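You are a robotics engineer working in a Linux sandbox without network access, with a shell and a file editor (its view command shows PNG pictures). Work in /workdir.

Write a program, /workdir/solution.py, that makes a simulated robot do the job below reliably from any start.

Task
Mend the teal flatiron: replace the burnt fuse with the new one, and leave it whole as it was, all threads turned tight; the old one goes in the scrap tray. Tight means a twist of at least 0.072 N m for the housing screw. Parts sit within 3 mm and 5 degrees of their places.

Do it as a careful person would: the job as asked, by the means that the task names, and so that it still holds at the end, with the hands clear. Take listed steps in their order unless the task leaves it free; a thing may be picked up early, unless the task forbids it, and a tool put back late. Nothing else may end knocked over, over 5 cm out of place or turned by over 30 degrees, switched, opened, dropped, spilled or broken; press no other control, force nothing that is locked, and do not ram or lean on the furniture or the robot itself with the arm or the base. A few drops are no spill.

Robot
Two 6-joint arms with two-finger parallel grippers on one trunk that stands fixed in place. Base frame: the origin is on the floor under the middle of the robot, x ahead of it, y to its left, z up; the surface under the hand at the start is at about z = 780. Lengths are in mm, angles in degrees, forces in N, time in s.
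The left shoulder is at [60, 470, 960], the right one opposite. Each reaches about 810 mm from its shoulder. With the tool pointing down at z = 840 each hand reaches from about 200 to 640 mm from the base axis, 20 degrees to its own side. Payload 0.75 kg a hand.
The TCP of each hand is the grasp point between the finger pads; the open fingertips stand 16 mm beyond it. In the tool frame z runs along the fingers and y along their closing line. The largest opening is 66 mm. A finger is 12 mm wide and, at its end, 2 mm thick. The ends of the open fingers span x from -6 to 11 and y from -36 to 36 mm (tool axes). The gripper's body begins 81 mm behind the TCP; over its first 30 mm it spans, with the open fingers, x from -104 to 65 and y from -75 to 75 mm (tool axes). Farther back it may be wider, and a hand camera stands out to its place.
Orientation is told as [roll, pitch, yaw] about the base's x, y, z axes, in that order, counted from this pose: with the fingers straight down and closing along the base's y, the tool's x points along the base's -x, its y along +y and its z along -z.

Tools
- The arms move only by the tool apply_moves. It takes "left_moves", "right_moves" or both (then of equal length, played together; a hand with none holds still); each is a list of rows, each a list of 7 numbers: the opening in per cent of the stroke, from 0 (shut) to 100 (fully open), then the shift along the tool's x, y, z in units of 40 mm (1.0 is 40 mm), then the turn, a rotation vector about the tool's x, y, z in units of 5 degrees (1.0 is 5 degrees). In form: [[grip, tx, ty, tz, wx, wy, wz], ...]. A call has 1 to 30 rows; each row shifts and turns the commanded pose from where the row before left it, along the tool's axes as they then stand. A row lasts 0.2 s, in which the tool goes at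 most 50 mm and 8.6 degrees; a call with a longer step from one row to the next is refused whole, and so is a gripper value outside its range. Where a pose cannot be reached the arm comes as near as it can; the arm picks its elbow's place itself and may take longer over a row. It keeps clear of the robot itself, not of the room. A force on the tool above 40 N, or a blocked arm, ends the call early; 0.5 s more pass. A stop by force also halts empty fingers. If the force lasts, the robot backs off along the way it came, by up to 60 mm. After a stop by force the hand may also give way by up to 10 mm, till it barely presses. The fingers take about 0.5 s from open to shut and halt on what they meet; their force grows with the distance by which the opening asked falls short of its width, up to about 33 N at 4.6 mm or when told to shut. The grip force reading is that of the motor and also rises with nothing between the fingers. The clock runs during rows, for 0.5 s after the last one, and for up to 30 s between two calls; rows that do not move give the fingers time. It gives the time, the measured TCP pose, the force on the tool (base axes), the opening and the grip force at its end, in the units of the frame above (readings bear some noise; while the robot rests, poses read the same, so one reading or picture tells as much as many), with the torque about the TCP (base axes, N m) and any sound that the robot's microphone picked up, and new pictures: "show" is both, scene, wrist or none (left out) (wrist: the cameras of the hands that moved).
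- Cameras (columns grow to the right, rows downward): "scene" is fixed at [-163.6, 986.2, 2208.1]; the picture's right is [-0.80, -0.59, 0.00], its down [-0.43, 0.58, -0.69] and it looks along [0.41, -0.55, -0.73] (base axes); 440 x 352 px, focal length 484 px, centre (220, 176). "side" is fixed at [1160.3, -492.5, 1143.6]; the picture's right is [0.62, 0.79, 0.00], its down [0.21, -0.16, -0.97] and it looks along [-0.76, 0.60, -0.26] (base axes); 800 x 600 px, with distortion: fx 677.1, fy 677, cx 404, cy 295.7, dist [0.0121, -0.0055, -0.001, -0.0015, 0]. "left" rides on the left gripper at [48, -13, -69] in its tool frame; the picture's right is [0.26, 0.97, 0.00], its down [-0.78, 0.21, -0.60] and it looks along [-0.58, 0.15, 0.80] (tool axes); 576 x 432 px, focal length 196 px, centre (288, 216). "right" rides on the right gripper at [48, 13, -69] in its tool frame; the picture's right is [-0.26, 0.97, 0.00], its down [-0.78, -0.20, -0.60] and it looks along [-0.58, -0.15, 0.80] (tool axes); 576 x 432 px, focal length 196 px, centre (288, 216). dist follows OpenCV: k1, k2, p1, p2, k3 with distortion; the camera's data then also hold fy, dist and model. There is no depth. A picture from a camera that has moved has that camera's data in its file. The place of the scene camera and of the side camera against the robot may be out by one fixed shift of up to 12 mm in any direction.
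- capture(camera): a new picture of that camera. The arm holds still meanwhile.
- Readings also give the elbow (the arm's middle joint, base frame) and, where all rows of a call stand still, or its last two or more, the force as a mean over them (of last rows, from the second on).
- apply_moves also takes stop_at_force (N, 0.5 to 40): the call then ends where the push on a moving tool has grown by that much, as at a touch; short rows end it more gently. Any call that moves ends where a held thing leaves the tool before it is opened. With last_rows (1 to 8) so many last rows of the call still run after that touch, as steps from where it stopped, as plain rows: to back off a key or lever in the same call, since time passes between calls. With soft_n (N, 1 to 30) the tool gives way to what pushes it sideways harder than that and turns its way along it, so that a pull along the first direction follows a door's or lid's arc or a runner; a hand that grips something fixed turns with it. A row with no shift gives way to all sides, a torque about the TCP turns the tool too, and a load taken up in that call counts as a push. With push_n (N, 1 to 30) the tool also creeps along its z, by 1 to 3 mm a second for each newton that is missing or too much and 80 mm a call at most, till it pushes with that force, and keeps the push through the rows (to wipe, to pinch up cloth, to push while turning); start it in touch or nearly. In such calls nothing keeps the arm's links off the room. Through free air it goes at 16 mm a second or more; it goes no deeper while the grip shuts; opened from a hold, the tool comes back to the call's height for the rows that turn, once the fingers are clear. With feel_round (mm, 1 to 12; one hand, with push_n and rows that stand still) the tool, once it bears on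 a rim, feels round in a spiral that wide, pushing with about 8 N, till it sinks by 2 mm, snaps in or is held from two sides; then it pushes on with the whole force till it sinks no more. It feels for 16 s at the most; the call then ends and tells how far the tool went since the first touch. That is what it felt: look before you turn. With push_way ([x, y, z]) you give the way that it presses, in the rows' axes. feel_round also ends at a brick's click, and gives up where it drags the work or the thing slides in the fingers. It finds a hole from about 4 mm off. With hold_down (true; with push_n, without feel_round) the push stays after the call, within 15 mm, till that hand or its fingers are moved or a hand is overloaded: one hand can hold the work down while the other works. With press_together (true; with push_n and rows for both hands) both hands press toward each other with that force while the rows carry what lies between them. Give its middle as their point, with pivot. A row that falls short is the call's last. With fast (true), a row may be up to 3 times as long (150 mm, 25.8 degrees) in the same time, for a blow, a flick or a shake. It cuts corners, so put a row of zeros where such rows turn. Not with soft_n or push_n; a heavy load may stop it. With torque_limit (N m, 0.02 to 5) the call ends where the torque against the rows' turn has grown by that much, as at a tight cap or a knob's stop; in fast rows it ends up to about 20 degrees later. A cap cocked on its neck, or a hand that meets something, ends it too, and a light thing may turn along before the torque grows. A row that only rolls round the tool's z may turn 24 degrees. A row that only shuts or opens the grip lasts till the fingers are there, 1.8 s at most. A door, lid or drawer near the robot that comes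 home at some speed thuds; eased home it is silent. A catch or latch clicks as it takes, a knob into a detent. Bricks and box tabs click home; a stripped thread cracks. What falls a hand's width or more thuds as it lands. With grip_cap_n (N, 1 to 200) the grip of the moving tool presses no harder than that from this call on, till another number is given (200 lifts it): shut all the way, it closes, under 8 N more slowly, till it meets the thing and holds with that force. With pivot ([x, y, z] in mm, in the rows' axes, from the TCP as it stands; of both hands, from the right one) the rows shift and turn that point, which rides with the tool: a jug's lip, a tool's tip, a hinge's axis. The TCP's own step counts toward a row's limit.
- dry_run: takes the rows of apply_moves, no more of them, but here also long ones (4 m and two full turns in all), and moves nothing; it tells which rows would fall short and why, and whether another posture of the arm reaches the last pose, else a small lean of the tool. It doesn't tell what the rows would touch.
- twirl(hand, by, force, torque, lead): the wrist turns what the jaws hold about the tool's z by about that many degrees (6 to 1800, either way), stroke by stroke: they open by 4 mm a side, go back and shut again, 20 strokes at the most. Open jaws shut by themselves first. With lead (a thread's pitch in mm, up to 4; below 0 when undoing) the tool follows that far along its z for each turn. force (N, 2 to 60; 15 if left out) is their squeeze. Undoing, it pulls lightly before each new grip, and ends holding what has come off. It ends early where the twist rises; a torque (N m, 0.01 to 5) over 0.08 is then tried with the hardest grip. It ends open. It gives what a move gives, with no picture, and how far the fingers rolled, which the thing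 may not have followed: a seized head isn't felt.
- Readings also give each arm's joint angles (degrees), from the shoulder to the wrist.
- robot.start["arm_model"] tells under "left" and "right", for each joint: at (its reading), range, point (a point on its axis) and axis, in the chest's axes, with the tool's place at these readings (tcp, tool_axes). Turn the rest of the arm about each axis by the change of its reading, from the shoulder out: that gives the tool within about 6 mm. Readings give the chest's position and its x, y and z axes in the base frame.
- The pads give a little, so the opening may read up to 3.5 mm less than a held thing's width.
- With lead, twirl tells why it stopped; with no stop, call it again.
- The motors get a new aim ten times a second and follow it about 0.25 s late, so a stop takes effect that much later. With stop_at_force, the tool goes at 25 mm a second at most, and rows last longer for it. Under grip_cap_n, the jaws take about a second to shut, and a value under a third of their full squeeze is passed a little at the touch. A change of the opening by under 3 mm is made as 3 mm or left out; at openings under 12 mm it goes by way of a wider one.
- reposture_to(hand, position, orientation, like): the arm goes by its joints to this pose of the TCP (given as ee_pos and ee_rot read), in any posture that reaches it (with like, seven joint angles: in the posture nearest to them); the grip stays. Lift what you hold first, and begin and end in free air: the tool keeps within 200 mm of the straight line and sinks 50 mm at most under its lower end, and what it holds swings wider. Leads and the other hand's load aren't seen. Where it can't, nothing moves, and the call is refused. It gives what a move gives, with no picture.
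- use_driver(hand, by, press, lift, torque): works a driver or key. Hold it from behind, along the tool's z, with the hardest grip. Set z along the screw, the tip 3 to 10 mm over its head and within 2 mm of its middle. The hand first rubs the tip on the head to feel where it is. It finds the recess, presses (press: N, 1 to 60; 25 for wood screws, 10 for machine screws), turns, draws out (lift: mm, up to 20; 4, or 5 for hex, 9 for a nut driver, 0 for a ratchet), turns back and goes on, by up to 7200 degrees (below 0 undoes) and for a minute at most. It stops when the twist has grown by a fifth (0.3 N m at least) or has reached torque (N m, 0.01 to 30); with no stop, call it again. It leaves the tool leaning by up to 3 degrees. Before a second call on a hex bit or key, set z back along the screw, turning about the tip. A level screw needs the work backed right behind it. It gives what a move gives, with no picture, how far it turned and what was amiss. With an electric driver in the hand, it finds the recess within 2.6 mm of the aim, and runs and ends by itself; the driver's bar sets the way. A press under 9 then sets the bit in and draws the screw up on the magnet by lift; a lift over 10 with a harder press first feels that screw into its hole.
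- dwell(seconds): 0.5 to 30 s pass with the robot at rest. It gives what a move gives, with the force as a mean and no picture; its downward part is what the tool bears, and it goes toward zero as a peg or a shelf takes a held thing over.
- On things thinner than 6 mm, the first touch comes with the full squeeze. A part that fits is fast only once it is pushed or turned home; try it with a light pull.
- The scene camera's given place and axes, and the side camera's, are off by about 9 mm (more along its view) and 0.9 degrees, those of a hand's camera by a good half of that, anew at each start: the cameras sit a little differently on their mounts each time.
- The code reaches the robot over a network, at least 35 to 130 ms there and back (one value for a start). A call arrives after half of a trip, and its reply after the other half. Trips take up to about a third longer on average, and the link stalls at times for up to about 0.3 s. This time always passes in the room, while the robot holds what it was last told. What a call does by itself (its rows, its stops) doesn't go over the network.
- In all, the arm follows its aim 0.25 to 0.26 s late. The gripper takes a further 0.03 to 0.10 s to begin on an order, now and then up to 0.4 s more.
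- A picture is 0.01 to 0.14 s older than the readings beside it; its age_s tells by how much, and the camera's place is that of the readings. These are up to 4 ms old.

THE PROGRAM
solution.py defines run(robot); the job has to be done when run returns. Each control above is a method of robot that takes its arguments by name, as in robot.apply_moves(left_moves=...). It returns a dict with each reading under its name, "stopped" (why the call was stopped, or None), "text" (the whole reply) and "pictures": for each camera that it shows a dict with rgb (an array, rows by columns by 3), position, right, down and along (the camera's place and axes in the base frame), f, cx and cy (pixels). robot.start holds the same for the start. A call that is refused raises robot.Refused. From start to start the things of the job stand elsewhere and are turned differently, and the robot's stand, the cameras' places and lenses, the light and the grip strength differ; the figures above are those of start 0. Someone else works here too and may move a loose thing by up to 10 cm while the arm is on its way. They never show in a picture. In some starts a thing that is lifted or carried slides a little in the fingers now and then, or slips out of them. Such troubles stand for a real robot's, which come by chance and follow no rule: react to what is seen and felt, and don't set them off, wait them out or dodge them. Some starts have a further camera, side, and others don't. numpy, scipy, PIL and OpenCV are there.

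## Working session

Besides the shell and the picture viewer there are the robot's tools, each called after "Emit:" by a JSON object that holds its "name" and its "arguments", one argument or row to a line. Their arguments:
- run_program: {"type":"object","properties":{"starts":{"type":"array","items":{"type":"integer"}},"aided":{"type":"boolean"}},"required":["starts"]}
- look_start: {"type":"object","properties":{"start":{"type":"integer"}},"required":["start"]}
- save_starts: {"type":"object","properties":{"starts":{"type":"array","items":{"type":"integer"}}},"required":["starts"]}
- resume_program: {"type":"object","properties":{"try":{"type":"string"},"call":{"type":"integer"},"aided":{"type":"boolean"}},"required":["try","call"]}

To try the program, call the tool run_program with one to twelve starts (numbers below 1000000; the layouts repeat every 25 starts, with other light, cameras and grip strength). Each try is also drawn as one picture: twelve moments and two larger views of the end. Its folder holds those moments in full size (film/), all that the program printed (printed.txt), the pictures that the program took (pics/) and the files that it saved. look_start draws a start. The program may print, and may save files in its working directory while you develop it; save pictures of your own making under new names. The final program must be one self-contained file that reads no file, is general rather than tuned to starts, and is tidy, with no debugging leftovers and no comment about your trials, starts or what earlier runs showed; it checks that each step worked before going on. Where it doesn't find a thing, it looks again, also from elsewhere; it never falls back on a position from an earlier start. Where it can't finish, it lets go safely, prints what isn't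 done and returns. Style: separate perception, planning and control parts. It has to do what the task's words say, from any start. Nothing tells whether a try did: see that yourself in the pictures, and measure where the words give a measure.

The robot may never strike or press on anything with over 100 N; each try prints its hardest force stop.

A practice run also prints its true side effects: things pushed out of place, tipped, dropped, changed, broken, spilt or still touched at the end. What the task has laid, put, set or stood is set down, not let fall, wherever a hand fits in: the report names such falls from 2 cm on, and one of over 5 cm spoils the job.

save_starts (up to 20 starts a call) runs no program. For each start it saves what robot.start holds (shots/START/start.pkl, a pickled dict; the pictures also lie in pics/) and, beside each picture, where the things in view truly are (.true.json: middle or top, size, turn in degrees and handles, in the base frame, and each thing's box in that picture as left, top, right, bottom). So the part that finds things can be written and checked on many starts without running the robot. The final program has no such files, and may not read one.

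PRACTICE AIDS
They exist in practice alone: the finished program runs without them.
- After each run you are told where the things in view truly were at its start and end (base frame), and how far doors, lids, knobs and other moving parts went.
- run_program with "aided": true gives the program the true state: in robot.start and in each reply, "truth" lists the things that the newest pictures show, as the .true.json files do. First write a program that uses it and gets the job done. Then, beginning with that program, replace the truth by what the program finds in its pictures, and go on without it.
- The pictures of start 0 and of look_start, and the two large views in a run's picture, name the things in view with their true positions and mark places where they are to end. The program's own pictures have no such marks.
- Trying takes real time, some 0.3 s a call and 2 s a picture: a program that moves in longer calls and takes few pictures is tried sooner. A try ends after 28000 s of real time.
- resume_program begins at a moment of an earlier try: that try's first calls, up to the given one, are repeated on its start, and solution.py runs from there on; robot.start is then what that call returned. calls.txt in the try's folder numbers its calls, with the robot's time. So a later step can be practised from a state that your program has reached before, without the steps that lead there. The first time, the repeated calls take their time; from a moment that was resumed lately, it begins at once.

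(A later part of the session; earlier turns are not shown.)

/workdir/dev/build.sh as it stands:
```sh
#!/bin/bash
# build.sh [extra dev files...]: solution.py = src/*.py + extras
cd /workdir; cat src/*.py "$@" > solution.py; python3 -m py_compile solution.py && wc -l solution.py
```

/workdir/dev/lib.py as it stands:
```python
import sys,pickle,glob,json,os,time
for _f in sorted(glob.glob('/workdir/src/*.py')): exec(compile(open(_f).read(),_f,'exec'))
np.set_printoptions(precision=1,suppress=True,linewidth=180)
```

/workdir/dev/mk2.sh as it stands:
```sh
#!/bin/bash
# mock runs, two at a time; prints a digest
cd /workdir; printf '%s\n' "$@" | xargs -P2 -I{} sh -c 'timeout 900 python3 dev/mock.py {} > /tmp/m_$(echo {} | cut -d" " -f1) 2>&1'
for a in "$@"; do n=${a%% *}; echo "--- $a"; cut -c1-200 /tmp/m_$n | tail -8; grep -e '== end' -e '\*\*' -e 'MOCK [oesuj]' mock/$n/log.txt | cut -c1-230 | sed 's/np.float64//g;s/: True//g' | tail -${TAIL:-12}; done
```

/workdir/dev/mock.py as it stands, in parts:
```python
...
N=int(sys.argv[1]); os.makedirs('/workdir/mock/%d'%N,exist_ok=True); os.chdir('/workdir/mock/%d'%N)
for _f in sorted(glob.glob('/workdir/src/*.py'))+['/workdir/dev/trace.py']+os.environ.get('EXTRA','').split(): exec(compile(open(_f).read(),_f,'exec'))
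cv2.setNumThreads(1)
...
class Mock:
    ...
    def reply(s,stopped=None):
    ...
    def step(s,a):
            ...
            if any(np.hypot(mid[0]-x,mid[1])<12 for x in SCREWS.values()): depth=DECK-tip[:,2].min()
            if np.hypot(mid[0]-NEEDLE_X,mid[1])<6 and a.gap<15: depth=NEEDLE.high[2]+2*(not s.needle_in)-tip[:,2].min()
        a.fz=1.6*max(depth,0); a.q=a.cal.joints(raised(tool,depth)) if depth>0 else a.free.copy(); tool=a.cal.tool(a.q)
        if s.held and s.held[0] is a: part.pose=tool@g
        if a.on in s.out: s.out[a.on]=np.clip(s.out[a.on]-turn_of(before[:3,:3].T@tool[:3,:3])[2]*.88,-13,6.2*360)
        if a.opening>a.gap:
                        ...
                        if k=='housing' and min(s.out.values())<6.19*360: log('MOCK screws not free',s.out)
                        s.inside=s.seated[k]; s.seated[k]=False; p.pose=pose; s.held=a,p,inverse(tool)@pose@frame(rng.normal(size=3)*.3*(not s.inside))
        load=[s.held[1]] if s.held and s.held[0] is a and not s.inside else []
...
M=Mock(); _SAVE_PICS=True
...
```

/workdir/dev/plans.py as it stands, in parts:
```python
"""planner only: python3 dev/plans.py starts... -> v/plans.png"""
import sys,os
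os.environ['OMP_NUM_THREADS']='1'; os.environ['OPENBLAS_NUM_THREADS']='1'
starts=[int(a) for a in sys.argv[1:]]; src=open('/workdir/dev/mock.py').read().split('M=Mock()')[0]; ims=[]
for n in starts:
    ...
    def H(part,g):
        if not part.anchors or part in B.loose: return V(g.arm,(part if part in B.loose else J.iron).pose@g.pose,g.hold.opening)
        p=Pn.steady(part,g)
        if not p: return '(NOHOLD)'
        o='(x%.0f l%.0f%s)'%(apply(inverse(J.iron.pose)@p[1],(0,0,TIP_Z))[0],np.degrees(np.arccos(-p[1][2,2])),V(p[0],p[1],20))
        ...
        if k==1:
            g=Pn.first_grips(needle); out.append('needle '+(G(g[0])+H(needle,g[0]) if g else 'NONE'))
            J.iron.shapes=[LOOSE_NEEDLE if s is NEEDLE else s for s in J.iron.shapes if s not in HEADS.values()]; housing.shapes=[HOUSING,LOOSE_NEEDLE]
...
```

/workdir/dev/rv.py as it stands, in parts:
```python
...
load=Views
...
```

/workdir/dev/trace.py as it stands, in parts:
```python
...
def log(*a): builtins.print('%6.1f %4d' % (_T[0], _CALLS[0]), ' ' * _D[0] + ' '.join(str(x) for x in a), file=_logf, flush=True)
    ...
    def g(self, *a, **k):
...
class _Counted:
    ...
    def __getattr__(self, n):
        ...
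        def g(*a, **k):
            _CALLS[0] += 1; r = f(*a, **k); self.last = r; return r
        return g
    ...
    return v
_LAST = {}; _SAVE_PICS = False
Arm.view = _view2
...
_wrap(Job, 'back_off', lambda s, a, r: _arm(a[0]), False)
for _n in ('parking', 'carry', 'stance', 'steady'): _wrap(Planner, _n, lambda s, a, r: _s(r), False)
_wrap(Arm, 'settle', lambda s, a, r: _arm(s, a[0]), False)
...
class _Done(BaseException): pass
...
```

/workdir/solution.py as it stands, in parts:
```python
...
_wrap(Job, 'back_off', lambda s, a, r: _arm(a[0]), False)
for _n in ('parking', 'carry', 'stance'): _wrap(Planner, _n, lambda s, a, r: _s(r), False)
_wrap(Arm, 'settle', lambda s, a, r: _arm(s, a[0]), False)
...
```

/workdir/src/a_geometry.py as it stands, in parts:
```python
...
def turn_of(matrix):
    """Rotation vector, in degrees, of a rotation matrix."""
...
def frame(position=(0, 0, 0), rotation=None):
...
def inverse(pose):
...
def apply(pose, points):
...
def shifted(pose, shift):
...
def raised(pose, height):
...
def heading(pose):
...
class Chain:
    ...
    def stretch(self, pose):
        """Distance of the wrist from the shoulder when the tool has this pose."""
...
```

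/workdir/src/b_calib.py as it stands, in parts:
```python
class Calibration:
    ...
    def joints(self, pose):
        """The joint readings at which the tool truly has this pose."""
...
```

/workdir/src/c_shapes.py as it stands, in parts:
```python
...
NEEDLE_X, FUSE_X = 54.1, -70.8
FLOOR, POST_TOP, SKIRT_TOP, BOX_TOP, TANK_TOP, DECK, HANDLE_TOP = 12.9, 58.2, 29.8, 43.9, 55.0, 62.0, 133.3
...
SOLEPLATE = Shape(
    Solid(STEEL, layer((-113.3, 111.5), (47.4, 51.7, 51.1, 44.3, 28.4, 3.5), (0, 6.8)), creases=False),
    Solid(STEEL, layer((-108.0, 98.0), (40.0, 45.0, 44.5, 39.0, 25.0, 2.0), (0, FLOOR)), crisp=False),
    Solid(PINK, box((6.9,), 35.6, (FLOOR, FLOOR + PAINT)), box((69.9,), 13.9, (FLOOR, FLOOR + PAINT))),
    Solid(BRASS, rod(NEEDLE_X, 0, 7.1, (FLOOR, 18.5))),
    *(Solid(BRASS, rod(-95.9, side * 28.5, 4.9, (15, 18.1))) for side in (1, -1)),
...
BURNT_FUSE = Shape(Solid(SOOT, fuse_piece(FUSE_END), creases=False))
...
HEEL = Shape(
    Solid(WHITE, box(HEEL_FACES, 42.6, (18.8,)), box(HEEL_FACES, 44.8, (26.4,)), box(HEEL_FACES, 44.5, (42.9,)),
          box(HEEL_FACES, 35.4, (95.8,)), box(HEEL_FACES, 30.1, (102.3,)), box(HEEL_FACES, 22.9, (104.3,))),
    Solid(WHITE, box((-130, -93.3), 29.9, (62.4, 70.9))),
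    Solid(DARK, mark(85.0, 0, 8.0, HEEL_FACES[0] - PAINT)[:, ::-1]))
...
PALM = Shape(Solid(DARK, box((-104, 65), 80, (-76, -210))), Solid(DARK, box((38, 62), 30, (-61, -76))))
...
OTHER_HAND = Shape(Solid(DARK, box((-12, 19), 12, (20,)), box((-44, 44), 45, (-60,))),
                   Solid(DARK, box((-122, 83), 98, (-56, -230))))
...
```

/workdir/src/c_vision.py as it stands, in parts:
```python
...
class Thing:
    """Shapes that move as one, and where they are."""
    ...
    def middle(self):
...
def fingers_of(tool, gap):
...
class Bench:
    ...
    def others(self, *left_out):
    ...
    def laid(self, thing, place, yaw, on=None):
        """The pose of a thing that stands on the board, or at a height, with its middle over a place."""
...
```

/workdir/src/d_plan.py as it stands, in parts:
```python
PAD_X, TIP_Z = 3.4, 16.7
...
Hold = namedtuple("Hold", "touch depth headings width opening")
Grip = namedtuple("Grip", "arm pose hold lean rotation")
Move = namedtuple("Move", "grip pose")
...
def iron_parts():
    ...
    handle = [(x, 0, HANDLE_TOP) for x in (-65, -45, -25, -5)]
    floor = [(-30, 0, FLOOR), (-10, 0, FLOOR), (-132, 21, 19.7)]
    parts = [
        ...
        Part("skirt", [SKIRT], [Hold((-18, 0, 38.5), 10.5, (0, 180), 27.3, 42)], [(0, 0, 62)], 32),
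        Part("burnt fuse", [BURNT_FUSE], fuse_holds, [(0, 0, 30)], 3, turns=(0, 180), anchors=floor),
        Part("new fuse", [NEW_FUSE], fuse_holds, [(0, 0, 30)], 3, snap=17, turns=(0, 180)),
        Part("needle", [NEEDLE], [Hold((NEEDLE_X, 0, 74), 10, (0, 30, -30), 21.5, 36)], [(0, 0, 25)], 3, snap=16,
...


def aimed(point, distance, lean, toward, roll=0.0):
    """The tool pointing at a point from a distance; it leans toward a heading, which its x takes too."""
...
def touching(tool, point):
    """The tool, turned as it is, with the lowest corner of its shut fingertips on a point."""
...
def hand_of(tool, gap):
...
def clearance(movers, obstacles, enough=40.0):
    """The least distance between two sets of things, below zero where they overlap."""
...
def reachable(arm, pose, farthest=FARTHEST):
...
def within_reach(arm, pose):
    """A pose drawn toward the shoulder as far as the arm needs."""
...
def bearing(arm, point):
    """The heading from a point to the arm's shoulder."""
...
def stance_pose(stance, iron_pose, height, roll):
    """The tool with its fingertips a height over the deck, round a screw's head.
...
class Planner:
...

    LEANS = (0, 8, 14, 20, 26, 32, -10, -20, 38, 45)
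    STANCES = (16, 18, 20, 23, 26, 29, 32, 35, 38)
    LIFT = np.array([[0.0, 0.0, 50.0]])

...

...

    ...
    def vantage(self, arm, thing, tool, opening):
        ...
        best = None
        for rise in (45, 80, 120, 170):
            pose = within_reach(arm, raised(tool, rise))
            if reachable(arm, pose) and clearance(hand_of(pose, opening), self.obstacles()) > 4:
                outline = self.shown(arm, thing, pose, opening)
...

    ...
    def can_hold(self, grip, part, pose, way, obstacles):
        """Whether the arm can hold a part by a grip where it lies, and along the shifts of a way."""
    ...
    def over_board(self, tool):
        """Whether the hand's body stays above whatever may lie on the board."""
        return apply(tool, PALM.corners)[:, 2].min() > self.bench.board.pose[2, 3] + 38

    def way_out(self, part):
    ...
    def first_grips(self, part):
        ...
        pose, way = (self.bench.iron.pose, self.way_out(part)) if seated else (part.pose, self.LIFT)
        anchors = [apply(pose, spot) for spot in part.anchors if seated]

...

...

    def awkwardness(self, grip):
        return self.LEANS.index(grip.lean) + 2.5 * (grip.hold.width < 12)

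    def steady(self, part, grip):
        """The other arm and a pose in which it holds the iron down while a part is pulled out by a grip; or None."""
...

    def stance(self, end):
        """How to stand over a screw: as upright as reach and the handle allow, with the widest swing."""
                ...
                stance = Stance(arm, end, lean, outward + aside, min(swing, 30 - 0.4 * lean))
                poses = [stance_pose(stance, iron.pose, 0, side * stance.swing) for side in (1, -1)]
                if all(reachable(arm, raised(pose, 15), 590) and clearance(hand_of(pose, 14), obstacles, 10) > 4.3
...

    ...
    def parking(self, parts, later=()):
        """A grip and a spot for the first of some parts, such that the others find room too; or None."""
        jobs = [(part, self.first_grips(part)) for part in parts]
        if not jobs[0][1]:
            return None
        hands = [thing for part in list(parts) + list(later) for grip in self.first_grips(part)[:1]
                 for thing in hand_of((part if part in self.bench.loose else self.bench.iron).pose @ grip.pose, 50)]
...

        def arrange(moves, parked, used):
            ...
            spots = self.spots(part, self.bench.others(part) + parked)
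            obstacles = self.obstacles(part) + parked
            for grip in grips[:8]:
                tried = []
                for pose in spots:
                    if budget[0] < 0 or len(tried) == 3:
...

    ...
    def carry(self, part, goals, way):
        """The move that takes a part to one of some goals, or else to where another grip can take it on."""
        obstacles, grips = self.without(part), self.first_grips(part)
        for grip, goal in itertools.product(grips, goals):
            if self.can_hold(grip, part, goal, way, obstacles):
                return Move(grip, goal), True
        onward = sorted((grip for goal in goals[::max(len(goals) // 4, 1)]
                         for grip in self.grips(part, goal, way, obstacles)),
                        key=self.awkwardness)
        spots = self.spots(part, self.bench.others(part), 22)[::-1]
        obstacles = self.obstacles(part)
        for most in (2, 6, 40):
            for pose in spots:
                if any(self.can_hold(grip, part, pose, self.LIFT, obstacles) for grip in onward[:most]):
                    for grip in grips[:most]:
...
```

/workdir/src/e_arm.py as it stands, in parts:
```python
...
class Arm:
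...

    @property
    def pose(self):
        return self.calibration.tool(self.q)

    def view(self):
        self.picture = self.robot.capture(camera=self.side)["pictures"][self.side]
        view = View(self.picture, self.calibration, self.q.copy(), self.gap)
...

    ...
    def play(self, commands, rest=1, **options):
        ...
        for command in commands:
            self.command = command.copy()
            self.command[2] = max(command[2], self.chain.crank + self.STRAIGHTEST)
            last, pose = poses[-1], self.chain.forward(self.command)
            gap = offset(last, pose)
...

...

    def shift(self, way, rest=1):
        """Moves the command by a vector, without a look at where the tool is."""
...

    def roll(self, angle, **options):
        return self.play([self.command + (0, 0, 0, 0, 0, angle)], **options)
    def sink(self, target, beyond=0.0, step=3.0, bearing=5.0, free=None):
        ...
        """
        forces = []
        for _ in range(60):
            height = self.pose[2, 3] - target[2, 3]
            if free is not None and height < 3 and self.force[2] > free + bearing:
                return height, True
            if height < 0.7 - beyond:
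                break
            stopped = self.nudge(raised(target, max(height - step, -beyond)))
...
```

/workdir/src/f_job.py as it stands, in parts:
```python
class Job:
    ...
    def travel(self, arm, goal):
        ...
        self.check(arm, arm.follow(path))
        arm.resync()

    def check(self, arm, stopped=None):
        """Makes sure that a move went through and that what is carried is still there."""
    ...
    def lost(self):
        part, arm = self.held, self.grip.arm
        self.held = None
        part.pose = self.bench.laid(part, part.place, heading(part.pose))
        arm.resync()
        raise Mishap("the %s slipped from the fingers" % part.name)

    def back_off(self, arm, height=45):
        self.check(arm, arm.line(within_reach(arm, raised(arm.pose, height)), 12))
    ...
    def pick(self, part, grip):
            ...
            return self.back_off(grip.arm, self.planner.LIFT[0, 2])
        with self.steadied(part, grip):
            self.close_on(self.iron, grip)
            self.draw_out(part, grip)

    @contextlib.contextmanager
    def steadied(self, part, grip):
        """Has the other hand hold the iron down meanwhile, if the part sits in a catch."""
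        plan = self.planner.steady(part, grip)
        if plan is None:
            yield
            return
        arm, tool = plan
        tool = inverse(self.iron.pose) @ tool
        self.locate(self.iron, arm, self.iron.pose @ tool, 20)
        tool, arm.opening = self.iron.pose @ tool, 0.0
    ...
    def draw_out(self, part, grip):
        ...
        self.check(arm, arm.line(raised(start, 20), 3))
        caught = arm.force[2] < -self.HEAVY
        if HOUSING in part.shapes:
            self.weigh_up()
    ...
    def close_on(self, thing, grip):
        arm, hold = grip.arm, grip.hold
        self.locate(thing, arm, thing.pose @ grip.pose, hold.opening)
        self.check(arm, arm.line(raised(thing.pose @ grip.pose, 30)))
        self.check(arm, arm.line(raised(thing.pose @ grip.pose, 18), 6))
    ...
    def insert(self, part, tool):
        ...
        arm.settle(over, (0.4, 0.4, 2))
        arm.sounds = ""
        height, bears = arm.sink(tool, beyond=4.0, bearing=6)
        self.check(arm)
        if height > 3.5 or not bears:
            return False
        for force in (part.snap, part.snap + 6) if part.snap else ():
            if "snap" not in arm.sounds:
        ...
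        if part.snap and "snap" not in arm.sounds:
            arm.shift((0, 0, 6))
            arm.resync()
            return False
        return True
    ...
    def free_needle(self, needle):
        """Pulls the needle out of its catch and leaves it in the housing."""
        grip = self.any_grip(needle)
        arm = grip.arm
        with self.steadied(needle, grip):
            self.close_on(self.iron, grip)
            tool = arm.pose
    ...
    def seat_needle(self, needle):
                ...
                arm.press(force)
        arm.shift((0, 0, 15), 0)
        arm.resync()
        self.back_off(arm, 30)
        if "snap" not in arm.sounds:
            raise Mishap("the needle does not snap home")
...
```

```bash
cd /workdir && python3 - <<'E'
exec(open('/workdir/dev/ed.py').read()) if False else None
open('dev/ed.py','w').write('''def edit(p,*pairs):
    s=open(p).read()
    for a,b in pairs:
        assert s.count(a)==1,(p,a[:60],s.count(a)); s=s.replace(a,b)
    open(p,'w').write(s)
def between(p,a,b,new):
    s=open(p).read(); assert s.count(a)==1,(a,s.count(a)); i=s.index(a); j=s.index(b,i+1); open(p,'w').write(s[:i]+new+s[j:])
''')
exec(open('dev/ed.py').read())
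between('src/d_plan.py','    def steady(self','    def stance(self','''    def steadying_poses(self, part, arm):
        """Poses in which an arm can hold the iron down next to a part, the best first."""
        options, obstacles = [], self.without(part)
        for spot, lean, aside, roll in itertools.product(part.anchors, (25, 38, 50, 62), (0, 35, -35), (0, 90, -90, 180)):
            point = apply(self.bench.iron.pose, spot)
            tool = touching(aimed(point, 0, lean, bearing(arm, point) + aside, roll), point)
            if (reachable(arm, tool, 588) and reachable(arm, raised(tool, 45)) and self.over_board(tool)
                    and clearance(hand_of(raised(tool, 8), 0), obstacles, 10) > 7
                    and clearance([Thing([PALM], tool)], obstacles, 20) > 15):
                options.append((lean + 0.2 * abs(aside) + 0.05 * abs(roll) + 0.5 * abs(spot[0] - part.middle[0]), tool))
        return [tool for _, tool in sorted(options, key=lambda option: option[0])]

    def steadied_first(self, part, grips):
        """Those grips first that leave room for the other hand to hold the iron down, each with its pose for that."""
        poses, rest = {}, []
        for grip in grips:
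            helper = next(arm for arm in self.arms if arm is not grip.arm)
            if helper not in poses:
                poses[helper] = [] if part in self.bench.loose else self.steadying_poses(part, helper)
            busy = [Thing([PALM], shifted(self.bench.iron.pose @ grip.pose, shift))
                    for shift in [(0, 0, 0), (0, 0, 80), self.way_out(part)[-1]]]
            busy += fingers_of(self.bench.iron.pose @ grip.pose, grip.hold.opening)
            tool = next((tool for tool in poses[helper]
                         if all(clearance([Thing([OTHER_HAND], tool)], [thing], 12) > 10 for thing in busy)), None)
            if tool is None:
                rest.append(grip)
            else:
                yield grip._replace(helper=(helper, inverse(self.bench.iron.pose) @ tool))
        yield from rest

''')
between('src/d_plan.py','        anchors = [apply(pose, spot)','    def awkwardness','''        return sorted(self.grips(part, pose, way, self.without(part)), key=self.awkwardness)

''')
edit('src/d_plan.py',
('Grip = namedtuple("Grip", "arm pose hold lean rotation")','Grip = namedtuple("Grip", "arm pose hold lean rotation helper", defaults=[None])'),
('floor = [(-30, 0, FLOOR), (-10, 0, FLOOR), (-132, 21, 19.7)]','floor = [(x, 0, FLOOR) for x in (-15, 5, 28)] + [(-132, 21, 19.7)]'),
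('''        jobs = [(part, self.first_grips(part)) for part in parts]
        if not jobs[0][1]:
            return None
''','''        jobs = [(part, list(itertools.islice(self.steadied_first(part, self.first_grips(part)), 8))) for part in parts]
'''),
('for grip in grips[:8]:','for grip in grips:'),
('''        obstacles, grips = self.without(part), self.first_grips(part)
        for grip, goal in itertools.product(grips, goals):
            if self.can_hold(grip, part, goal, way, obstacles):
                return Move(grip, goal), True
''','''        obstacles, grips = self.without(part), list(self.steadied_first(part, self.first_grips(part)))
        for grip, goal in itertools.product(grips, goals):
            if self.can_hold(grip, part, goal, way, obstacles):
                return Move(grip, goal), True
'''))
edit('src/f_job.py',
('with self.steadied(part, grip):','with self.steadied(grip):'),('with self.steadied(needle, grip):','with self.steadied(grip):'),
('''    def steadied(self, part, grip):
        """Has the other hand hold the iron down meanwhile, if the part sits in a catch."""
        plan = self.planner.steady(part, grip)
        if plan is None:
            yield
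            return
        arm, tool = plan
        tool = inverse(self.iron.pose) @ tool
''','''    def steadied(self, grip):
        """Has the other hand hold the iron down meanwhile, if the grip calls for it."""
        if grip.helper is None:
            yield
            return
        arm, tool = grip.helper
'''),
('''        grip = self.any_grip(needle)
        arm = grip.arm
        with''','''        self.any_grip(needle)
        grip = next(self.planner.steadied_first(needle, self.planner.first_grips(needle)))
        arm = grip.arm
        with'''),
('''            self.close_on(self.iron, grip)
            tool = arm.pose
            self.check(arm, arm.line(raised(tool, 12), 3))
            free = arm.force[2] > -self.HEAVY and arm.gap > grip.hold.width - 4
''','''            arm.sounds = ""
            self.close_on(self.iron, grip)
            tool = arm.pose
            self.check(arm, arm.line(raised(tool, 12), 3))
            free = "pop" in arm.sounds.rpartition("snap")[2] or grip.helper and arm.force[2] > -5
'''))
edit('dev/trace.py',("'stance', 'steady')","'stance')"))
edit('dev/plans.py',("p=Pn.steady(part,g)\n        if not p: return '(NOHOLD)'","if not g.helper: return '(NOHOLD)'\n        p=g.helper[0],J.iron.pose@g.helper[1]"),
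("g=Pn.first_grips(needle);","g=[next(Pn.steadied_first(needle,Pn.first_grips(needle)))];"))
E
cat > dev/allplans.sh <<'E'
cd /workdir; (timeout 550 python3 dev/plans.py 0 1 2 3 4 5 8 > /tmp/p1 2>&1 &  timeout 550 python3 dev/plans.py 10 12 16 17 22 23 > /tmp/p2 2>&1; wait); cat /tmp/p1 /tmp/p2
E
bash dev/allplans.sh
```

```text
0 [455  33] heel R0(x-25 l50) | needle L8(x-45 l62) | rear R l16 t180 s22 | nose L l16 t0 s22 | hous L20 | tank L14 | skir L14 | bur R32(x27 l25) | new R0 8s
1 [405 -17] heel R0(x-6 l38) | needle L8(x-45 l62) | rear R l16 t180 s22 | nose L l16 t0 s22 | hous L20 | tank L8 | skir L14 | bur R0(NOHOLD) | new R14 12s
2 [355 -17] heel R0(x-45 l62) | needle L8(x-45 l62) | rear R l16 t180 s22 | nose L l16 t0 s22 | hous L14 | tank L0 | skir L8 | bur R0(NOHOLD) | new R0 12s
3 [455  84] heel R0(x-6 l38) | needle L8(x-45 l62) | rear R l16 t180 s22 | nose L l16 t0 s22 | hous L8 | tank L0 | skir L0 | bur R14(NOHOLD) | new L20 6s
4 [405  33] heel R0(x-6 l38) | needle L8(x-45 l62) | rear R l16 t180 s22 | nose L l16 t0 s22 | hous L8 | tank L8 | skir L0 | bur R32(x27 l25) | new R20 6s
5 [355 133] heel R0(x-6 l38) | needle L8(x-45 l62) | rear R l16 t180 s22 | nose L l16 t0 s22 | hous L0 | tank L0 | skir L0 | bur R8(NOHOLD) | new L14 6s
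8 [505 133] heel R32(x-5 l50) | needle L8(x-45 l62) | rear R l29 t168 s18 | nose L l16 t0 s22 | hous L8 | tank L0 | skir L0 | bur NONE | new L8 9s
10 [355  33] heel R0(x-6 l38) | needle L8(x-45 l62) | rear R l16 t180 s22 | nose L l16 t0 s22 | hous L0 | tank L0 | skir L0 | bur R0(NOHOLD) | new R0 7s
12 [405 133] heel R8(x-45 l62) | needle L8(x-45 l62) | rear R l16 t180 s22 | nose L l16 t0 s22 | hous L0 | tank L0 | skir L0 | bur R20(NOHOLD) | new L0 8s
16 [405  83] heel R26(x-25 l50) | needle L8(x-45 l62) | rear R l16 t180 s22 | nose L l16 t0 s22 | hous L0 | tank L0 | skir L0 | bur R32(x27 l25) | new R8 11s
17 [455 133] heel R20(x-5 l50) | needle L8(x-45 l62) | rear R l20 t180 s22 | nose L l16 t0 s22 | hous L0 | tank L0 | skir L0 | bur R32(NOHOLD) | new R32 8s
22 [505 183] heel L26(NOHOLD) | needle L14(x-44 l62) | rear R l35 t140 s16!VANT | nose L l16 t0 s22 | hous L0 | tank L0 | skir L0 | bur L32s(NOHOLD) R20 | new L0 7s
23 [355  84] heel R0(x-6 l38) | needle L8(x-45 l62) | rear R l16 t180 s22 | nose L l16 t0 s22 | hous L0 | tank L0 | skir L0 | bur R32(x27 l25) | new L14 7s
```

```bash
cd /workdir && for r in 027 028 029 030 031 032; do echo "== $r"; grep -h -B3 -A3 -i "pop" runs/${r}_start5/printed.txt runs/${r}_start5/log.txt 2>/dev/null | cut -c1-190 | head -24; done | head -120
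```

```text
== 027
[353.   68.3 832.6]
go t 862.1 [352.5  68.6 823.1] [-0.5  2.2 -4.4  0.3  0.2  0.1] F [ 0.9 -1.7  2.3] T [0.07, 0.06, 0.0] gap 50.1 0.1  
go settled 2 t 864.1 [353.3  66.5 826.9] [ 0.3  0.1 -0.6 -0.3 -0.2 -0.1] F [ 1.8 -2.8 -0.8] T [0.1, 0.02, -0.01] gap 50.1 0.0  
grip t 865.4 [353.9  65.6 828.9]  F [ 1.6 -2.7 -0.3] T [0.09, 0.08, 0.0] gap 34.7 33.3  ['heard: pop']
   truth burnt fuse [353.0, 68.0, 814.0] [12.0, 36.0, 13.0] 90.0 1 [807.0, 820.0]
   truth grey soleplate [353.0, 125.0, 822.0] [253.0, 106.0, 58.0] 90.0 0 [792.0, 851.0]
go t 867.1 [352.8  66.2 831.9] [-0.2 -0.2 -2.1 -0.  -0.1 -0. ] F [-0.4  0.  -2. ] T [-0.12, -0.1, 0.04] gap 34.7 33.5  
== 028
== 029
== 030
   held [356.0, 66.0, 811.0] -91.0 0 [805.0, 818.0] [ -0.7  -2.6 -14.3]
shut t 1005.9 [356.3  68.8 825.6]  F [ 0.1 -0.1  0.8] T [0.07, 0.05, -0.05] gap 34.7 33.0  
   held [356.0, 66.0, 811.0] -91.0 0 [805.0, 818.0] [ -0.3  -2.8 -14.6]
go t 1008.0 [357.3  68.4 834.1] [ 0.7 -0.1  0.9  0.  -0.1 -0.3] F [-0.3  0.1 -3.1] T [-0.08, -0.08, 0.0] gap 34.7 33.0  ['heard: pop']
   held [357.0, 66.0, 820.0] -91.0 1 [813.0, 826.0] [ -0.3  -2.4 -14.1]
go t 1010.3 [356.7  69.  885.7] [ 0.1  0.4  0.4  0.   0.1 -0.1] F [-0.3  0.3 -2. ] T [-0.13, -0.07, 0.06] gap 34.7 33.3  
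   held [356.0, 67.0, 871.0] -91.0 1 [865.0, 878.0] [ -0.7  -2.  -14.7]
== 031
== 032
   held [356.0, 64.0, 812.0] -89.0 1 [805.0, 818.0] [ -0.6   3.4 -12.1]
open t 1143.5 [356.3  60.8 824.2]  F [ 1.4 -1.4  0.4] T [0.05, 0.05, 0.06] gap 45.9 0.0  
grip t 1144.7 [356.4  60.9 824.2]  F [ 1.9 -1.8  1. ] T [0.05, 0.06, -0.01] gap 34.7 33.1  
go t 1146.3 [356.5  65.1 905.3] [-0.2  0.1 -2.2  0.3  0.3  0.1] F [ 0.2 -0.5 -2.3] T [-0.08, -0.04, -0.01] gap 34.7 33.4  ['heard: pop']
go t 1148.5 [497.4 126.2 897.3] [-0.6  1.2 -2.7  0.3  0.2 -0. ] F [-6.6  4.4 -1.6] T [-0.05, -0.07, -0.02] gap 34.7 33.0  
   at black skirt [498.0, 143.0, 812.0] 90.0 0 [794.0, 830.0]
go t 1151.7 [496.5 120.  855.9] [-1.5 -1.4 -4.1  0.   0.3 -0. ] F [ 1.  -0.9  1.4] T [0.05, 0.06, 0.02] gap 41.7 0.1  
```

```bash
cd /workdir && python3 - <<'E'
exec(open('dev/ed.py').read())
edit('src/d_plan.py',("    floor = [(x, 0, FLOOR) for x in (-15, 5, 28)] + [(-132, 21, 19.7)]\n",""),(", turns=(0, 180), anchors=floor)",", turns=(0, 180))"),
("obstacles, grips = self.without(part), list(self.steadied_first(part, self.first_grips(part)))","obstacles, grips = self.without(part), self.first_grips(part)"))
E
cat > /tmp/a.py <<'E'
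import sys
sys.argv=['','8']; exec(open('/workdir/dev/plans.py').read().split("    print(n,")[0]); print(out)
J.iron.shapes=[SOLEPLATE,BURNT_FUSE]; print([G(g)+' %d'%heading(g.pose) for g in Pn.first_grips(old)], old in B.loose)
for arm in J.arms:
  for hold in old.holds:
    for toward in hold.headings:
      for lean in (14,20,26,32,38,45,-20):
        tool=J.iron.pose@aimed(hold.touch, hold.depth, lean, toward) @ frame((-PAD_X, 0, 0)); *f,p=hand_of(tool,hold.opening); o=Pn.without(old)
        if reachable(arm,raised(tool,30)): print(arm.side,hold.width,toward,lean,'%.1f %.1f'%(clearance(f,o,5),clearance([p],o,10)),Pn.over_board(tool))
print(J.tray.place)
sys.argv=['','22']; exec(open('/workdir/dev/plans.py').read().split("    out=[]")[0]); 
print([(g.arm.side,g.lean,heading(g.pose),g.helper is not None) for g in Pn.steadied_first(heel,Pn.first_grips(heel))])
J.iron.shapes.remove(HEEL); s=Pn.stance('rear'); T=stance_pose(s,J.iron.pose,0,0)
for rise in (45,80,120):
    p=within_reach(s.arm,raised(T,rise)); print(reachable(s.arm,p),s.arm.calibration.joints(p),s.arm.calibration.stretch(p),clearance(hand_of(p,22),Pn.obstacles()))
print(s.arm.chain.low,s.arm.chain.high)
E
python3 /tmp/a.py
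```

```text
['heel R32(x-5 l50)', 'needle L8(x-45 l62)', 'rear R l29 t168 s18', 'nose L l16 t0 s22', 'hous L8', 'tank L0', 'skir L0', 'bur NONE', 'new L8']
['L8 0', 'L14 0', 'L20 0', 'L8s 89', 'L26 0', 'L14s 89', 'L32 0', 'L20s 89', 'L-10 180', 'L26s 89', 'L-20 180', 'L32s 89', 'L38 0', 'L-10s -90', 'L-20s -90', 'L38s 89'] False
left 35.0 0 14 3.6 10.0 True
left 35.0 0 20 3.5 10.0 True
left 35.0 0 26 3.1 10.0 True
left 35.0 0 32 2.7 10.0 True
left 35.0 0 38 2.4 10.0 True
left 35.0 0 45 2.1 10.0 False
left 35.0 180 -20 3.5 10.0 True
left 11.5 90 14 -0.2 10.0 True
left 11.5 90 20 0.3 10.0 True
left 11.5 90 26 1.0 10.0 True
left 11.5 90 32 1.3 10.0 True
left 11.5 90 38 2.4 10.0 True
left 11.5 90 45 2.1 10.0 False
left 11.5 -90 -20 0.3 10.0 True
right 35.0 180 45 2.1 10.0 False
[ 553.  -156.   802.3]
[('left', 26, 89.99999999999999, False), ('left', 32, 89.99999999999999, False), ('left', 38, 89.99999999999999, False), ('left', 45, 89.99999999999999, False)]
False [  50.9   54.9   36.4   -0.7   53.7 -178.8] 591.2780488285717 5.014202007974191
False [  50.9   53.4   32.6   -0.6   59.  -178.9] 595.3316205602458 20.94252859040721
False [  50.9   49.4   32.5   -0.6   63.1 -179. ] 595.422783203553 40.0
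[-175. -104.    2. -175. -105. -175.] [175.  70. 178. 175. 126. 175.]
```

```bash
cd /workdir && python3 - <<'E'
exec(open('dev/ed.py').read())
edit('src/d_plan.py',("32, 35, 38)","32, 35, 38, 41, 44)"),("side * stance.swing) for side in (1, -1)]","side * stance.swing) for side in (1, -1, 0)]"))
E
cat > /tmp/a.py <<'E'
import sys
sys.argv=['','8']; exec(open('/workdir/dev/plans.py').read().split("    print(n,")[0]); print(out)
J.iron.shapes=[SOLEPLATE,BURNT_FUSE]; goals=[B.laid(old,J.tray.place,heading(J.tray.pose)+y,floor) for y in range(0,360,30)]
o=Pn.without(old)
for goal in goals[:6]: print(heading(goal),[G(g)+' %d'%heading(g.pose) for g in Pn.grips(old,goal,Pn.LIFT,o)])
sp=Pn.spots(old,B.others(old),22); print(len(sp)); P=np.unique(np.array([apply(p,old.middle)[:2] for p in sp]).round(-1),axis=0); print(P[(P[:,0]<560)&(abs(P[:,1])<200)].tolist())
for t in B.loose+M.extra: print(t.name,t.place)
E
python3 /tmp/a.py; python3 dev/plans.py 22
```

```text
['heel R32(x-5 l50)', 'needle L8(x-45 l62)', 'rear R l29 t168 s18', 'nose L l16 t0 s22', 'hous L8', 'tank L0', 'skir L0', 'bur NONE', 'new L8']
-23.0 ['R0 0', 'R0 180', 'R8 180', 'R14 180', 'R20 180', 'R26 180', 'R32 180', 'R-10 0', 'R-20 0', 'R0s 89', 'R8s -90', 'R14s -90', 'R20s -90', 'R26s -90', 'R32s -90', 'R-10s 89', 'R-20s 89']
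7.0 ['R0 0', 'R8 180', 'R14 180', 'R20 180', 'R26 180', 'R-10 0', 'R-20 0', 'R0s 89', 'R0s -90', 'R8s -90', 'R14s -90']
37.0 ['R8 180', 'R14 180', 'R20 180', 'R26 180', 'R32 180', 'R0s 89', 'R0s -90', 'R8s 89', 'R14s 89', 'R20s 89', 'R26s 89', 'R32s 89', 'R-10s -90', 'R-20s -90']
67.0 ['R0 0', 'R8 180', 'R14 180', 'R20 180', 'R26 180', 'R32 180', 'R-10 0', 'R-20 0', 'R0s 89', 'R0s -90', 'R8s 89', 'R14s 89', 'R20s 89', 'R26s 89', 'R32s 89', 'R-10s -90', 'R-20s -90']
97.0 ['R0 0', 'R0 180', 'R8 180', 'R14 180', 'R0s -90', 'R8s 89', 'R14s 89', 'R20s 89', 'R26s 89', 'R32s 89', 'R-10s -90', 'R-20s -90']
127.00000000000001 ['R0 0', 'R0 180', 'R8 0', 'R14 0', 'R20 0', 'R26 0', 'R-10 180', 'R-20 180', 'R8s 89', 'R14s 89', 'R20s 89', 'R26s 89', 'R32s 89']
2166
[[510.0, -70.0], [510.0, -60.0], [510.0, -50.0], [520.0, -70.0], [520.0, -60.0], [520.0, -50.0], [530.0, -70.0], [530.0, -60.0], [530.0, -50.0], [540.0, -70.0], [540.0, -60.0], [540.0, -50.0], [550.0, -70.0], [550.0, -60.0], [550.0, -50.0]]
scrap tray [ 553.  -156.   802.3]
new fuse [417.   10.  797.5]
heel rest [ 662.9 -228.1  834.8]
housing [612.9 461.9 837.2]
tank [622.9 261.9 805.2]
skirt [522.9 351.9 810.9]
 [ 450.  -150.   807.5]
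 [635. -65. 796.]
22 [505 183] heel L26(NOHOLD) | needle L14(x-44 l62) | rear R l38 t158 s15 | nose L l16 t0 s22 | hous L0 | tank L0 | skir L0 | bur L32s R20 | new L0 7s
```

```bash
cd /workdir && python3 - <<'E'
exec(open('dev/ed.py').read())
edit('src/d_plan.py',("self.bench.board.pose[2, 3] + 38","self.bench.board.pose[2, 3] + 30"),
('''        spots = self.spots(part, self.bench.others(part), 22)[::-1]
        obstacles = self.obstacles(part)
        for most in (2, 6, 40):
            for pose in spots:
''','''        obstacles = self.obstacles(part)
        for margin, most in ((22, 2), (22, 6), (12, 6), (10, 40)):
            for pose in self.spots(part, self.bench.others(part), margin)[::-1]:
'''))
edit('src/d_plan.py',('''        for rise in (45, 80, 120, 170):
            pose = within_reach(arm, raised(tool, rise))
''','''        for rise in (45, 80, 120, 170):
            pose = within_reach(arm, raised(tool, rise))
'''))
edit('src/f_job.py',('''        caught = arm.force[2] < -self.HEAVY
''','''        caught = arm.force[2] < -self.HEAVY or BURNT_FUSE in part.shapes and not arm.popped
'''),
('''        with self.steadied(grip):
            self.close_on(self.iron, grip)
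            self.draw_out''','''        with self.steadied(grip):
            self.close_on(self.iron, grip)
            self.draw_out'''),
('''            arm.sounds = ""
            self.close_on(self.iron, grip)
''','''            self.close_on(self.iron, grip)
'''),
('''free = "pop" in arm.sounds.rpartition("snap")[2] or grip.helper and arm.force[2] > -5''','''free = arm.popped or grip.helper is not None and arm.force[2] > -5'''),
('''        arm, hold = grip.arm, grip.hold
        self.locate''','''        arm, hold = grip.arm, grip.hold
        arm.sounds = ""
        self.locate'''))
edit('src/e_arm.py',('''    def view(self):''','''    @property
    def popped(self):
        """Whether the last catch that was heard let go."""
        return "pop" in self.sounds.rpartition("snap")[2]

    def view(self):'''))
# mock: holder contact, pops
edit('dev/mock.py',("""            if np.hypot(mid[0]-NEEDLE_X""","""            if -80<mid[0]<10 and abs(mid[1])<9 and a.gap<10: depth=HANDLE_TOP-tip[:,2].min()
            if np.hypot(mid[0]-NEEDLE_X"""),
("""s.inside=s.seated[k]; s.seated[k]=False;""","""s.sounds+=['pop']*(s.seated[k] and k in('heel rest','burnt fuse')); s.inside=s.seated[k]; s.seated[k]=False;"""),
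("*.88,-13,6.2*360)","*.8,-13,6.2*360)"))
E
cat > dev/e44.py <<'E'
# probes of the screw's resistance (data only)
_ss = Job.sight_screw
def _probe(self, stance, limit):
    A = stance.arm; tz = lambda: np.dot(A.reply[A.side + '_ft_torque'], A.pose[:3, 2])
    A.roll(-22); A.grip(0, 3); g = A.gap; t0 = tz(); q0 = A.q[5]
    st = A.roll(22, torque_limit=limit); t1, l1, q1 = tz(), A.command[5] - A.q[5], A.q[5]
    A.grip(self.STROKE_OPENING, 2); t2, q2 = tz(), A.q[5]
    if st: A.roll(q0 + 22 - q2); A.resync()
    return 'lim %.3f %s gap %.1f rolled %.1f lead %.2f spring %.2f tz %.2f %.2f %.2f Fz %.1f' % (limit, 'TRIP' if st else 'free', g, q1 - q0, l1, q2 - q1, t0, t1, t2, A.force[2])
def _ss2(self, stance):
    _ss(self, stance); A = stance.arm
    if getattr(self, 'up', False) and self.out[stance.end] < 3 and A.force[2] > 1.5 and A.pose[2, 3] - stance_pose(stance, self.iron.pose, 0, 0)[2, 3] < 4:
        r = turn_of(inverse(stance_pose(stance, self.iron.pose, 0, 0)) @ A.pose)[2]; A.roll(11 - r)
        for lim in (0.02, 0.04): log('PROBE', stance.end, 'out %.2f' % self.out[stance.end], _probe(self, stance, lim))
        A.roll(r - 11)
Job.sight_screw = _ss2; _du = Job.do_up
def _du2(self, end):
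    self.up = True
    try: return _du(self, end)
    finally: self.up = False
Job.do_up = _du2
E
python3 dev/plans.py 8; dev/mk2.sh 5 22
```

```text
8 [505 133] heel R32(x-5 l50) | needle L8(x-45 l62) | rear R l29 t168 s18 | nose L l16 t0 s22 | hous L8 | tank L0 | skir L0 | bur L32s R8 | new L8 12s
--- 5
 670.2  330  MOCK joint limit [  2.   19.6  33.2  -2.5 126.7  -0.4]
 782.9  428    MOCK overlap hand 3.0 load -11.7 at [355.2 111.6 874.9]
 975.3  577   MOCK overlap hand -3.6 load 3.0 at [323.4 111.9 847.4]
1516.1  829 == end wall 178
1516.1  829 MOCK end {'heel rest', 'housing', 'tank', 'skirt', 'burnt fuse': False, 'new fuse', 'needle'} {'rear': (-13.0), 'nose': (-13.0)} needle True old fuse from tray [ 
--- 22
 881.4  403    MOCK overlap hand 3.0 load -10.8 at [505.2 168.3 876.5]
 881.4  403    MOCK overlap hand 3.0 load -3.0 at [505.  168.5 889.4]
1086.2  552   MOCK overlap hand -3.5 load 3.0 at [504.9 168.5 835.3]
1087.4  553   MOCK overlap hand -3.7 load 3.0 at [502.4 170.1 835.4]
1845.9  886 == end wall 198
1845.9  886 MOCK end {'heel rest', 'housing', 'tank', 'skirt', 'burnt fuse': False, 'new fuse', 'needle'} {'rear': (-13.0), 'nose': (-13.0)} needle True old fuse from tray [-
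```

```bash
cd /workdir && grep -B6 -A2 -e "overlap" mock/5/log.txt | cut -c1-170 | head -70; grep -c "joint limit" mock/5/log.txt; grep -B3 -m1 "joint limit" mock/5/log.txt | cut -c1-200;  grep -B5 -e "overlap hand -3.5" mock/22/log.txt | cut -c1-170; grep -e '\*\*' mock/5/log.txt mock/22/log.txt
```

```text
 727.4  373    <settle [360.3 123.8 862.4] e[-0.5  0.  -1.   0.1  0.1  0.1] F[-1.1  0.1 -0.2] tz 0.000 gap 42.0 
 779.5  425    <sink [0.11,False] [360.8 123.9 845.5] e[ 0.1  0.1  0.1  0.8  0.7 -0.1] F[ 0.1  0.4 -0.1] tz 0.000 gap 42.0 
 779.5  425    <settle [360.8 123.9 845.5] e[ 0.1  0.1  0.1  0.8  0.7 -0.1] F[ 0.1  0.4 -0.1] tz 0.000 gap 42.0 
 779.5  426     MOCK grasp skirt [-0.3 -0.1  0.1]
 780.7  426    <grip [0,3] [360.8 123.9 845.4]  F[ 0.5 -0.   0.1] tz 0.000 gap 27.3 
 780.7  426   >draw_out skirt grip(left lean 0 w 27.3 hd -0)
 782.9  428    MOCK overlap hand 3.0 load -11.7 at [355.2 111.6 874.9]
 785.5  428 <pick [360.9 123.8 907.4]  F[-0.1 -0.5  0.3] tz 0.000 gap 27.3 (cpu 3.2)
 785.5  428 >set_down [465.  335.9 790.2] y-178.8 t0.0
--
 963.4  565 sight iron q0.90 n36 d [-0.  -0.1 -0.  -0.  -0.  -0. ] sd [1.4 0.3 0.5 0.2 0.2 0.5]
 963.4  565 >insert tank [328.9 123.5 857.6] y91.2 t0.8
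 965.3  566  <settle [329.  123.5 876.9] e[ 0.   0.  -0.6  0.   0.  -0. ] F[ 0.  -0.1 -0. ] tz 0.000 gap 32.5 
 975.3  576  <sink [-0.16,True] [329.1 123.5 857.4] e[ 0.2 -0.  -0.2  0.4  0.3 -0. ] F[-0.2  0.1  9.3] tz 0.000 gap 32.5 
 975.3  576 >release
 975.3  577   MOCK release tank fall -0.0 seated
 975.3  577   MOCK overlap hand -3.6 load 3.0 at [323.4 111.9 847.4]
 976.5  577  <grip [45,3] [329.1 123.5 851.8]  F[-0.5 -0.4  0.4] tz 0.000 gap 45.0 
 977.3  578  <shift [[0,0,12],0] [326.4 127.  851.9]  F[-0.6 -0.4  0.3] tz 0.000 gap 45.0 
1
 670.2  329  <locate housing [460.8 475.9 841.3] [460.8 476.  766.6] y-179.0 t0.1 
 670.2  329 == take the tank off wall 100
 670.2  329 <parking move(grip(left lean 0 w 32.5 hd -0) -> [517.2 190.3 766.6] y91.2 t0.0) 
 670.2  330  MOCK joint limit [  2.   19.6  33.2  -2.5 126.7  -0.4]
1068.1  534 >insert skirt [513.5 178.6 830.2] y-87.9 t0.8
1070.2  535  <settle [513.2 178.4 866.7] e[-0.3 -0.2 -0.5 -0.1  0.1  0. ] F[ 0.3 -0.6 -0.5] tz 0.000 gap 27.3 
1086.2  551  <sink [0.08,True] [513.4 178.6 830.2] e[-0.1 -0.   0.1  0.4  0.8  0.1] F[-0.2 -1.   9.1] tz 0.000 gap 27.3 
1086.2  551 >release
1086.2  552   MOCK release skirt fall -0.0 seated
1086.2  552   MOCK overlap hand -3.5 load 3.0 at [504.9 168.5 835.3]
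```

```bash
cd /workdir && cat > /tmp/a.py <<'E'
exec(open('/workdir/dev/rv.py').read())
np.set_printoptions(precision=2,suppress=True,linewidth=200)
M=pickle.load(open('/workdir/mock/5/moves.pkl','rb'))
for call,s,q0,c0,n,q1,c1,F,aim in M:
    if 373<call<392: print(call,'want',aim-q0,'got',q1-q0,'lead',c1-q1)
E
python3 /tmp/a.py; for r in runs/055_start6[26]; do awk '/<sink/{print $2-p} {p=$2}' $r/log.txt | tr '\n' ' '; echo; done
```

```text
374 want [ 0.04  0.51  0.41 -0.02 -1.04  0.13] got [-0.    0.73  0.   -0.01 -0.42  0.01] lead [ 0.12 -0.28  0.02 -0.12 -0.35  0.12]
375 want [ 0.04  0.32  0.75 -0.01 -1.49  0.13] got [ 0.06  0.65  0.01 -0.01 -0.4   0.09] lead [ 0.1  -0.21  0.01 -0.11 -0.35  0.14]
376 want [-0.02  0.15  1.03  0.   -1.86  0.04] got [ 0.    0.66 -0.01 -0.01 -0.38  0.01] lead [ 0.1  -0.23  0.02 -0.1  -0.36  0.14]
377 want [-0.03 -0.5   1.04  0.01 -1.48  0.04] got [-0.01  0.   -0.    0.02  0.    0.04] lead [ 0.11 -0.23  0.02 -0.12 -0.36  0.15]
378 want [-0.02 -0.5   1.04 -0.01 -1.48 -0.  ] got [0. 0. 0. 0. 0. 0.] lead [ 0.11 -0.23  0.02 -0.12 -0.36  0.16]
379 want [-0.02 -0.5   1.04 -0.01 -1.48 -0.  ] got [0. 0. 0. 0. 0. 0.] lead [ 0.11 -0.23  0.02 -0.12 -0.36  0.17]
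380 want [-0.02 -0.5   1.04 -0.01 -1.48 -0.  ] got [ 0.01  0.    0.   -0.02 -0.    0.06] lead [ 0.1  -0.23  0.02 -0.1  -0.36  0.12]
381 want [-0.03 -0.5   1.04  0.01 -1.48 -0.06] got [0. 0. 0. 0. 0. 0.] lead [ 0.1  -0.23  0.02 -0.1  -0.36 -0.08]
382 want [-0.03 -0.5   1.04  0.01 -1.48 -0.06] got [0. 0. 0. 0. 0. 0.] lead [ 0.1  -0.23  0.02 -0.1  -0.36 -0.1 ]
383 want [-0.03 -0.5   1.04  0.01 -1.48 -0.06] got [0. 0. 0. 0. 0. 0.] lead [ 0.1  -0.23  0.02 -0.1  -0.36 -0.13]
384 want [-0.03 -0.5   1.04  0.01 -1.48 -0.06] got [0. 0. 0. 0. 0. 0.] lead [ 0.1  -0.23  0.02 -0.1  -0.36 -0.15]
385 want [-0.03 -0.5   1.04  0.01 -1.48 -0.06] got [0. 0. 0. 0. 0. 0.] lead [ 0.1  -0.23  0.02 -0.1  -0.36 -0.17]
386 want [-0.03 -0.5   1.04  0.01 -1.48 -0.06] got [0. 0. 0. 0. 0. 0.] lead [ 0.1  -0.23  0.02 -0.1  -0.36 -0.2 ]
387 want [-0.03 -0.5   1.04  0.01 -1.48 -0.06] got [-0.01 -0.   -0.    0.02  0.   -0.06] lead [ 0.11 -0.23  0.02 -0.12 -0.36 -0.16]
388 want [-0.02 -0.5   1.04 -0.01 -1.48 -0.  ] got [0. 0. 0. 0. 0. 0.] lead [ 0.11 -0.23  0.02 -0.12 -0.36  0.01]
389 want [-0.02 -0.5   1.04 -0.01 -1.48 -0.  ] got [0. 0. 0. 0. 0. 0.] lead [ 0.11 -0.23  0.02 -0.12 -0.36  0.02]
390 want [-0.02 -0.5   1.04 -0.01 -1.48 -0.  ] got [0. 0. 0. 0. 0. 0.] lead [ 0.11 -0.23  0.02 -0.12 -0.36  0.03]
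391 want [-0.02 -0.5   1.04 -0.01 -1.48 -0.  ] got [0. 0. 0. 0. 0. 0.] lead [ 0.11 -0.23  0.02 -0.12 -0.36  0.04]
3 4 5 3 4 1 4 1 0 0 1 1 1 8 2 2 2 1 4 3 2 3 7 2 1 4 5 2 3 2 2 4 4 4 0 4 3 3 4 4 3 3 3 2 2 2 2 
3 6 7 1 2 2 0 0 2 0 2 3 0 1 3 8 4 0 1 1 1 0 4 5 3 2 3 5 3 2 0 2 2 1 2 3 2 0 2 1 1 2 2 2 2 
```

```bash
cd /workdir && python3 - <<'E'
exec(open('dev/ed.py').read())
edit('src/e_arm.py',('''        forces = []
        for _ in range(60):
            height = self.pose[2, 3] - target[2, 3]
''','''        forces, height = [], np.inf
        for _ in range(60):
            before, height = height, self.pose[2, 3] - target[2, 3]
'''),('''            if height < 0.7 - beyond:
''','''            if height + beyond < (0.7 if before - height > 0.15 else 1.6):
'''),
('''            self.command = command.copy()
            self.command[2] = max(command[2], self.chain.crank + self.STRAIGHTEST)
''','''            self.command = np.clip(command, self.chain.low + 1, self.chain.high - 1)
            self.command[2] = max(command[2], self.chain.crank + self.STRAIGHTEST)
'''))
edit('src/f_job.py',('''        self.held = None
        arm.grip(grip.hold.opening, 3)
        arm.shift((0, 0, 12), 0)
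        arm.resync()
        self.back_off(arm, 33)
''','''        self.held = None
        arm.resync()
        arm.grip(grip.hold.opening, 3)
        self.back_off(arm)
'''),
('''            arm.shift((0, 0, 6))
            arm.resync()
''','''            arm.resync()
'''),
('''        arm.shift((0, 0, 15), 0)
        arm.resync()
        self.back_off(arm, 30)
''','''        arm.resync()
        self.back_off(arm)
'''))
between('src/e_arm.py','    def shift(self','    def roll(self','')
E
dev/mk2.sh 8 1 && dev/build.sh dev/trace.py dev/e44.py
```

```text
--- 8
 795.3  388    MOCK overlap hand 3.0 load -11.2 at [505.1 111.3 876.3]
 859.9  429    MOCK overlap hand -3.2 load 3.0 at [501.  -54.5 815.3]
 975.4  512  MOCK overlap hand 3.0 load -9.2 at [505.  112.1 882.8]
 977.5  513   MOCK overlap hand 3.0 load -11.5 at [505.3 112.4 874.8]
 997.3  533   MOCK overlap hand -2.5 load 3.0 at [504.5 112.7 836.3]
1665.3  836 == end wall 190
1665.3  836 MOCK end {'heel rest', 'housing', 'tank', 'skirt', 'burnt fuse': False, 'new fuse', 'needle'} {'rear': (-13.0), 'nose': (-13.0)} needle True old fuse from tray [-
--- 1
1476.9  779 == end wall 172
1476.9  779 MOCK end {'heel rest', 'housing', 'tank', 'skirt', 'burnt fuse': False, 'new fuse', 'needle'} {'rear': (-13.0), 'nose': (-13.0)} needle True old fuse from tray [-
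2186 solution.py
```

```bash
cd /workdir && python3 - <<'E'
exec(open('dev/ed.py').read())
edit('dev/trace.py',("            _CALLS[0] += 1; r = f","            if time.time() - _W > _LIMIT: raise _Done()\n            _CALLS[0] += 1; r = f"),("_LAST = {};","_LIMIT = 4800; _W = time.time(); _LAST = {};"))
E
dev/build.sh dev/trace.py dev/e44.py; cp -r src bak/04
```

```text
2187 solution.py
```

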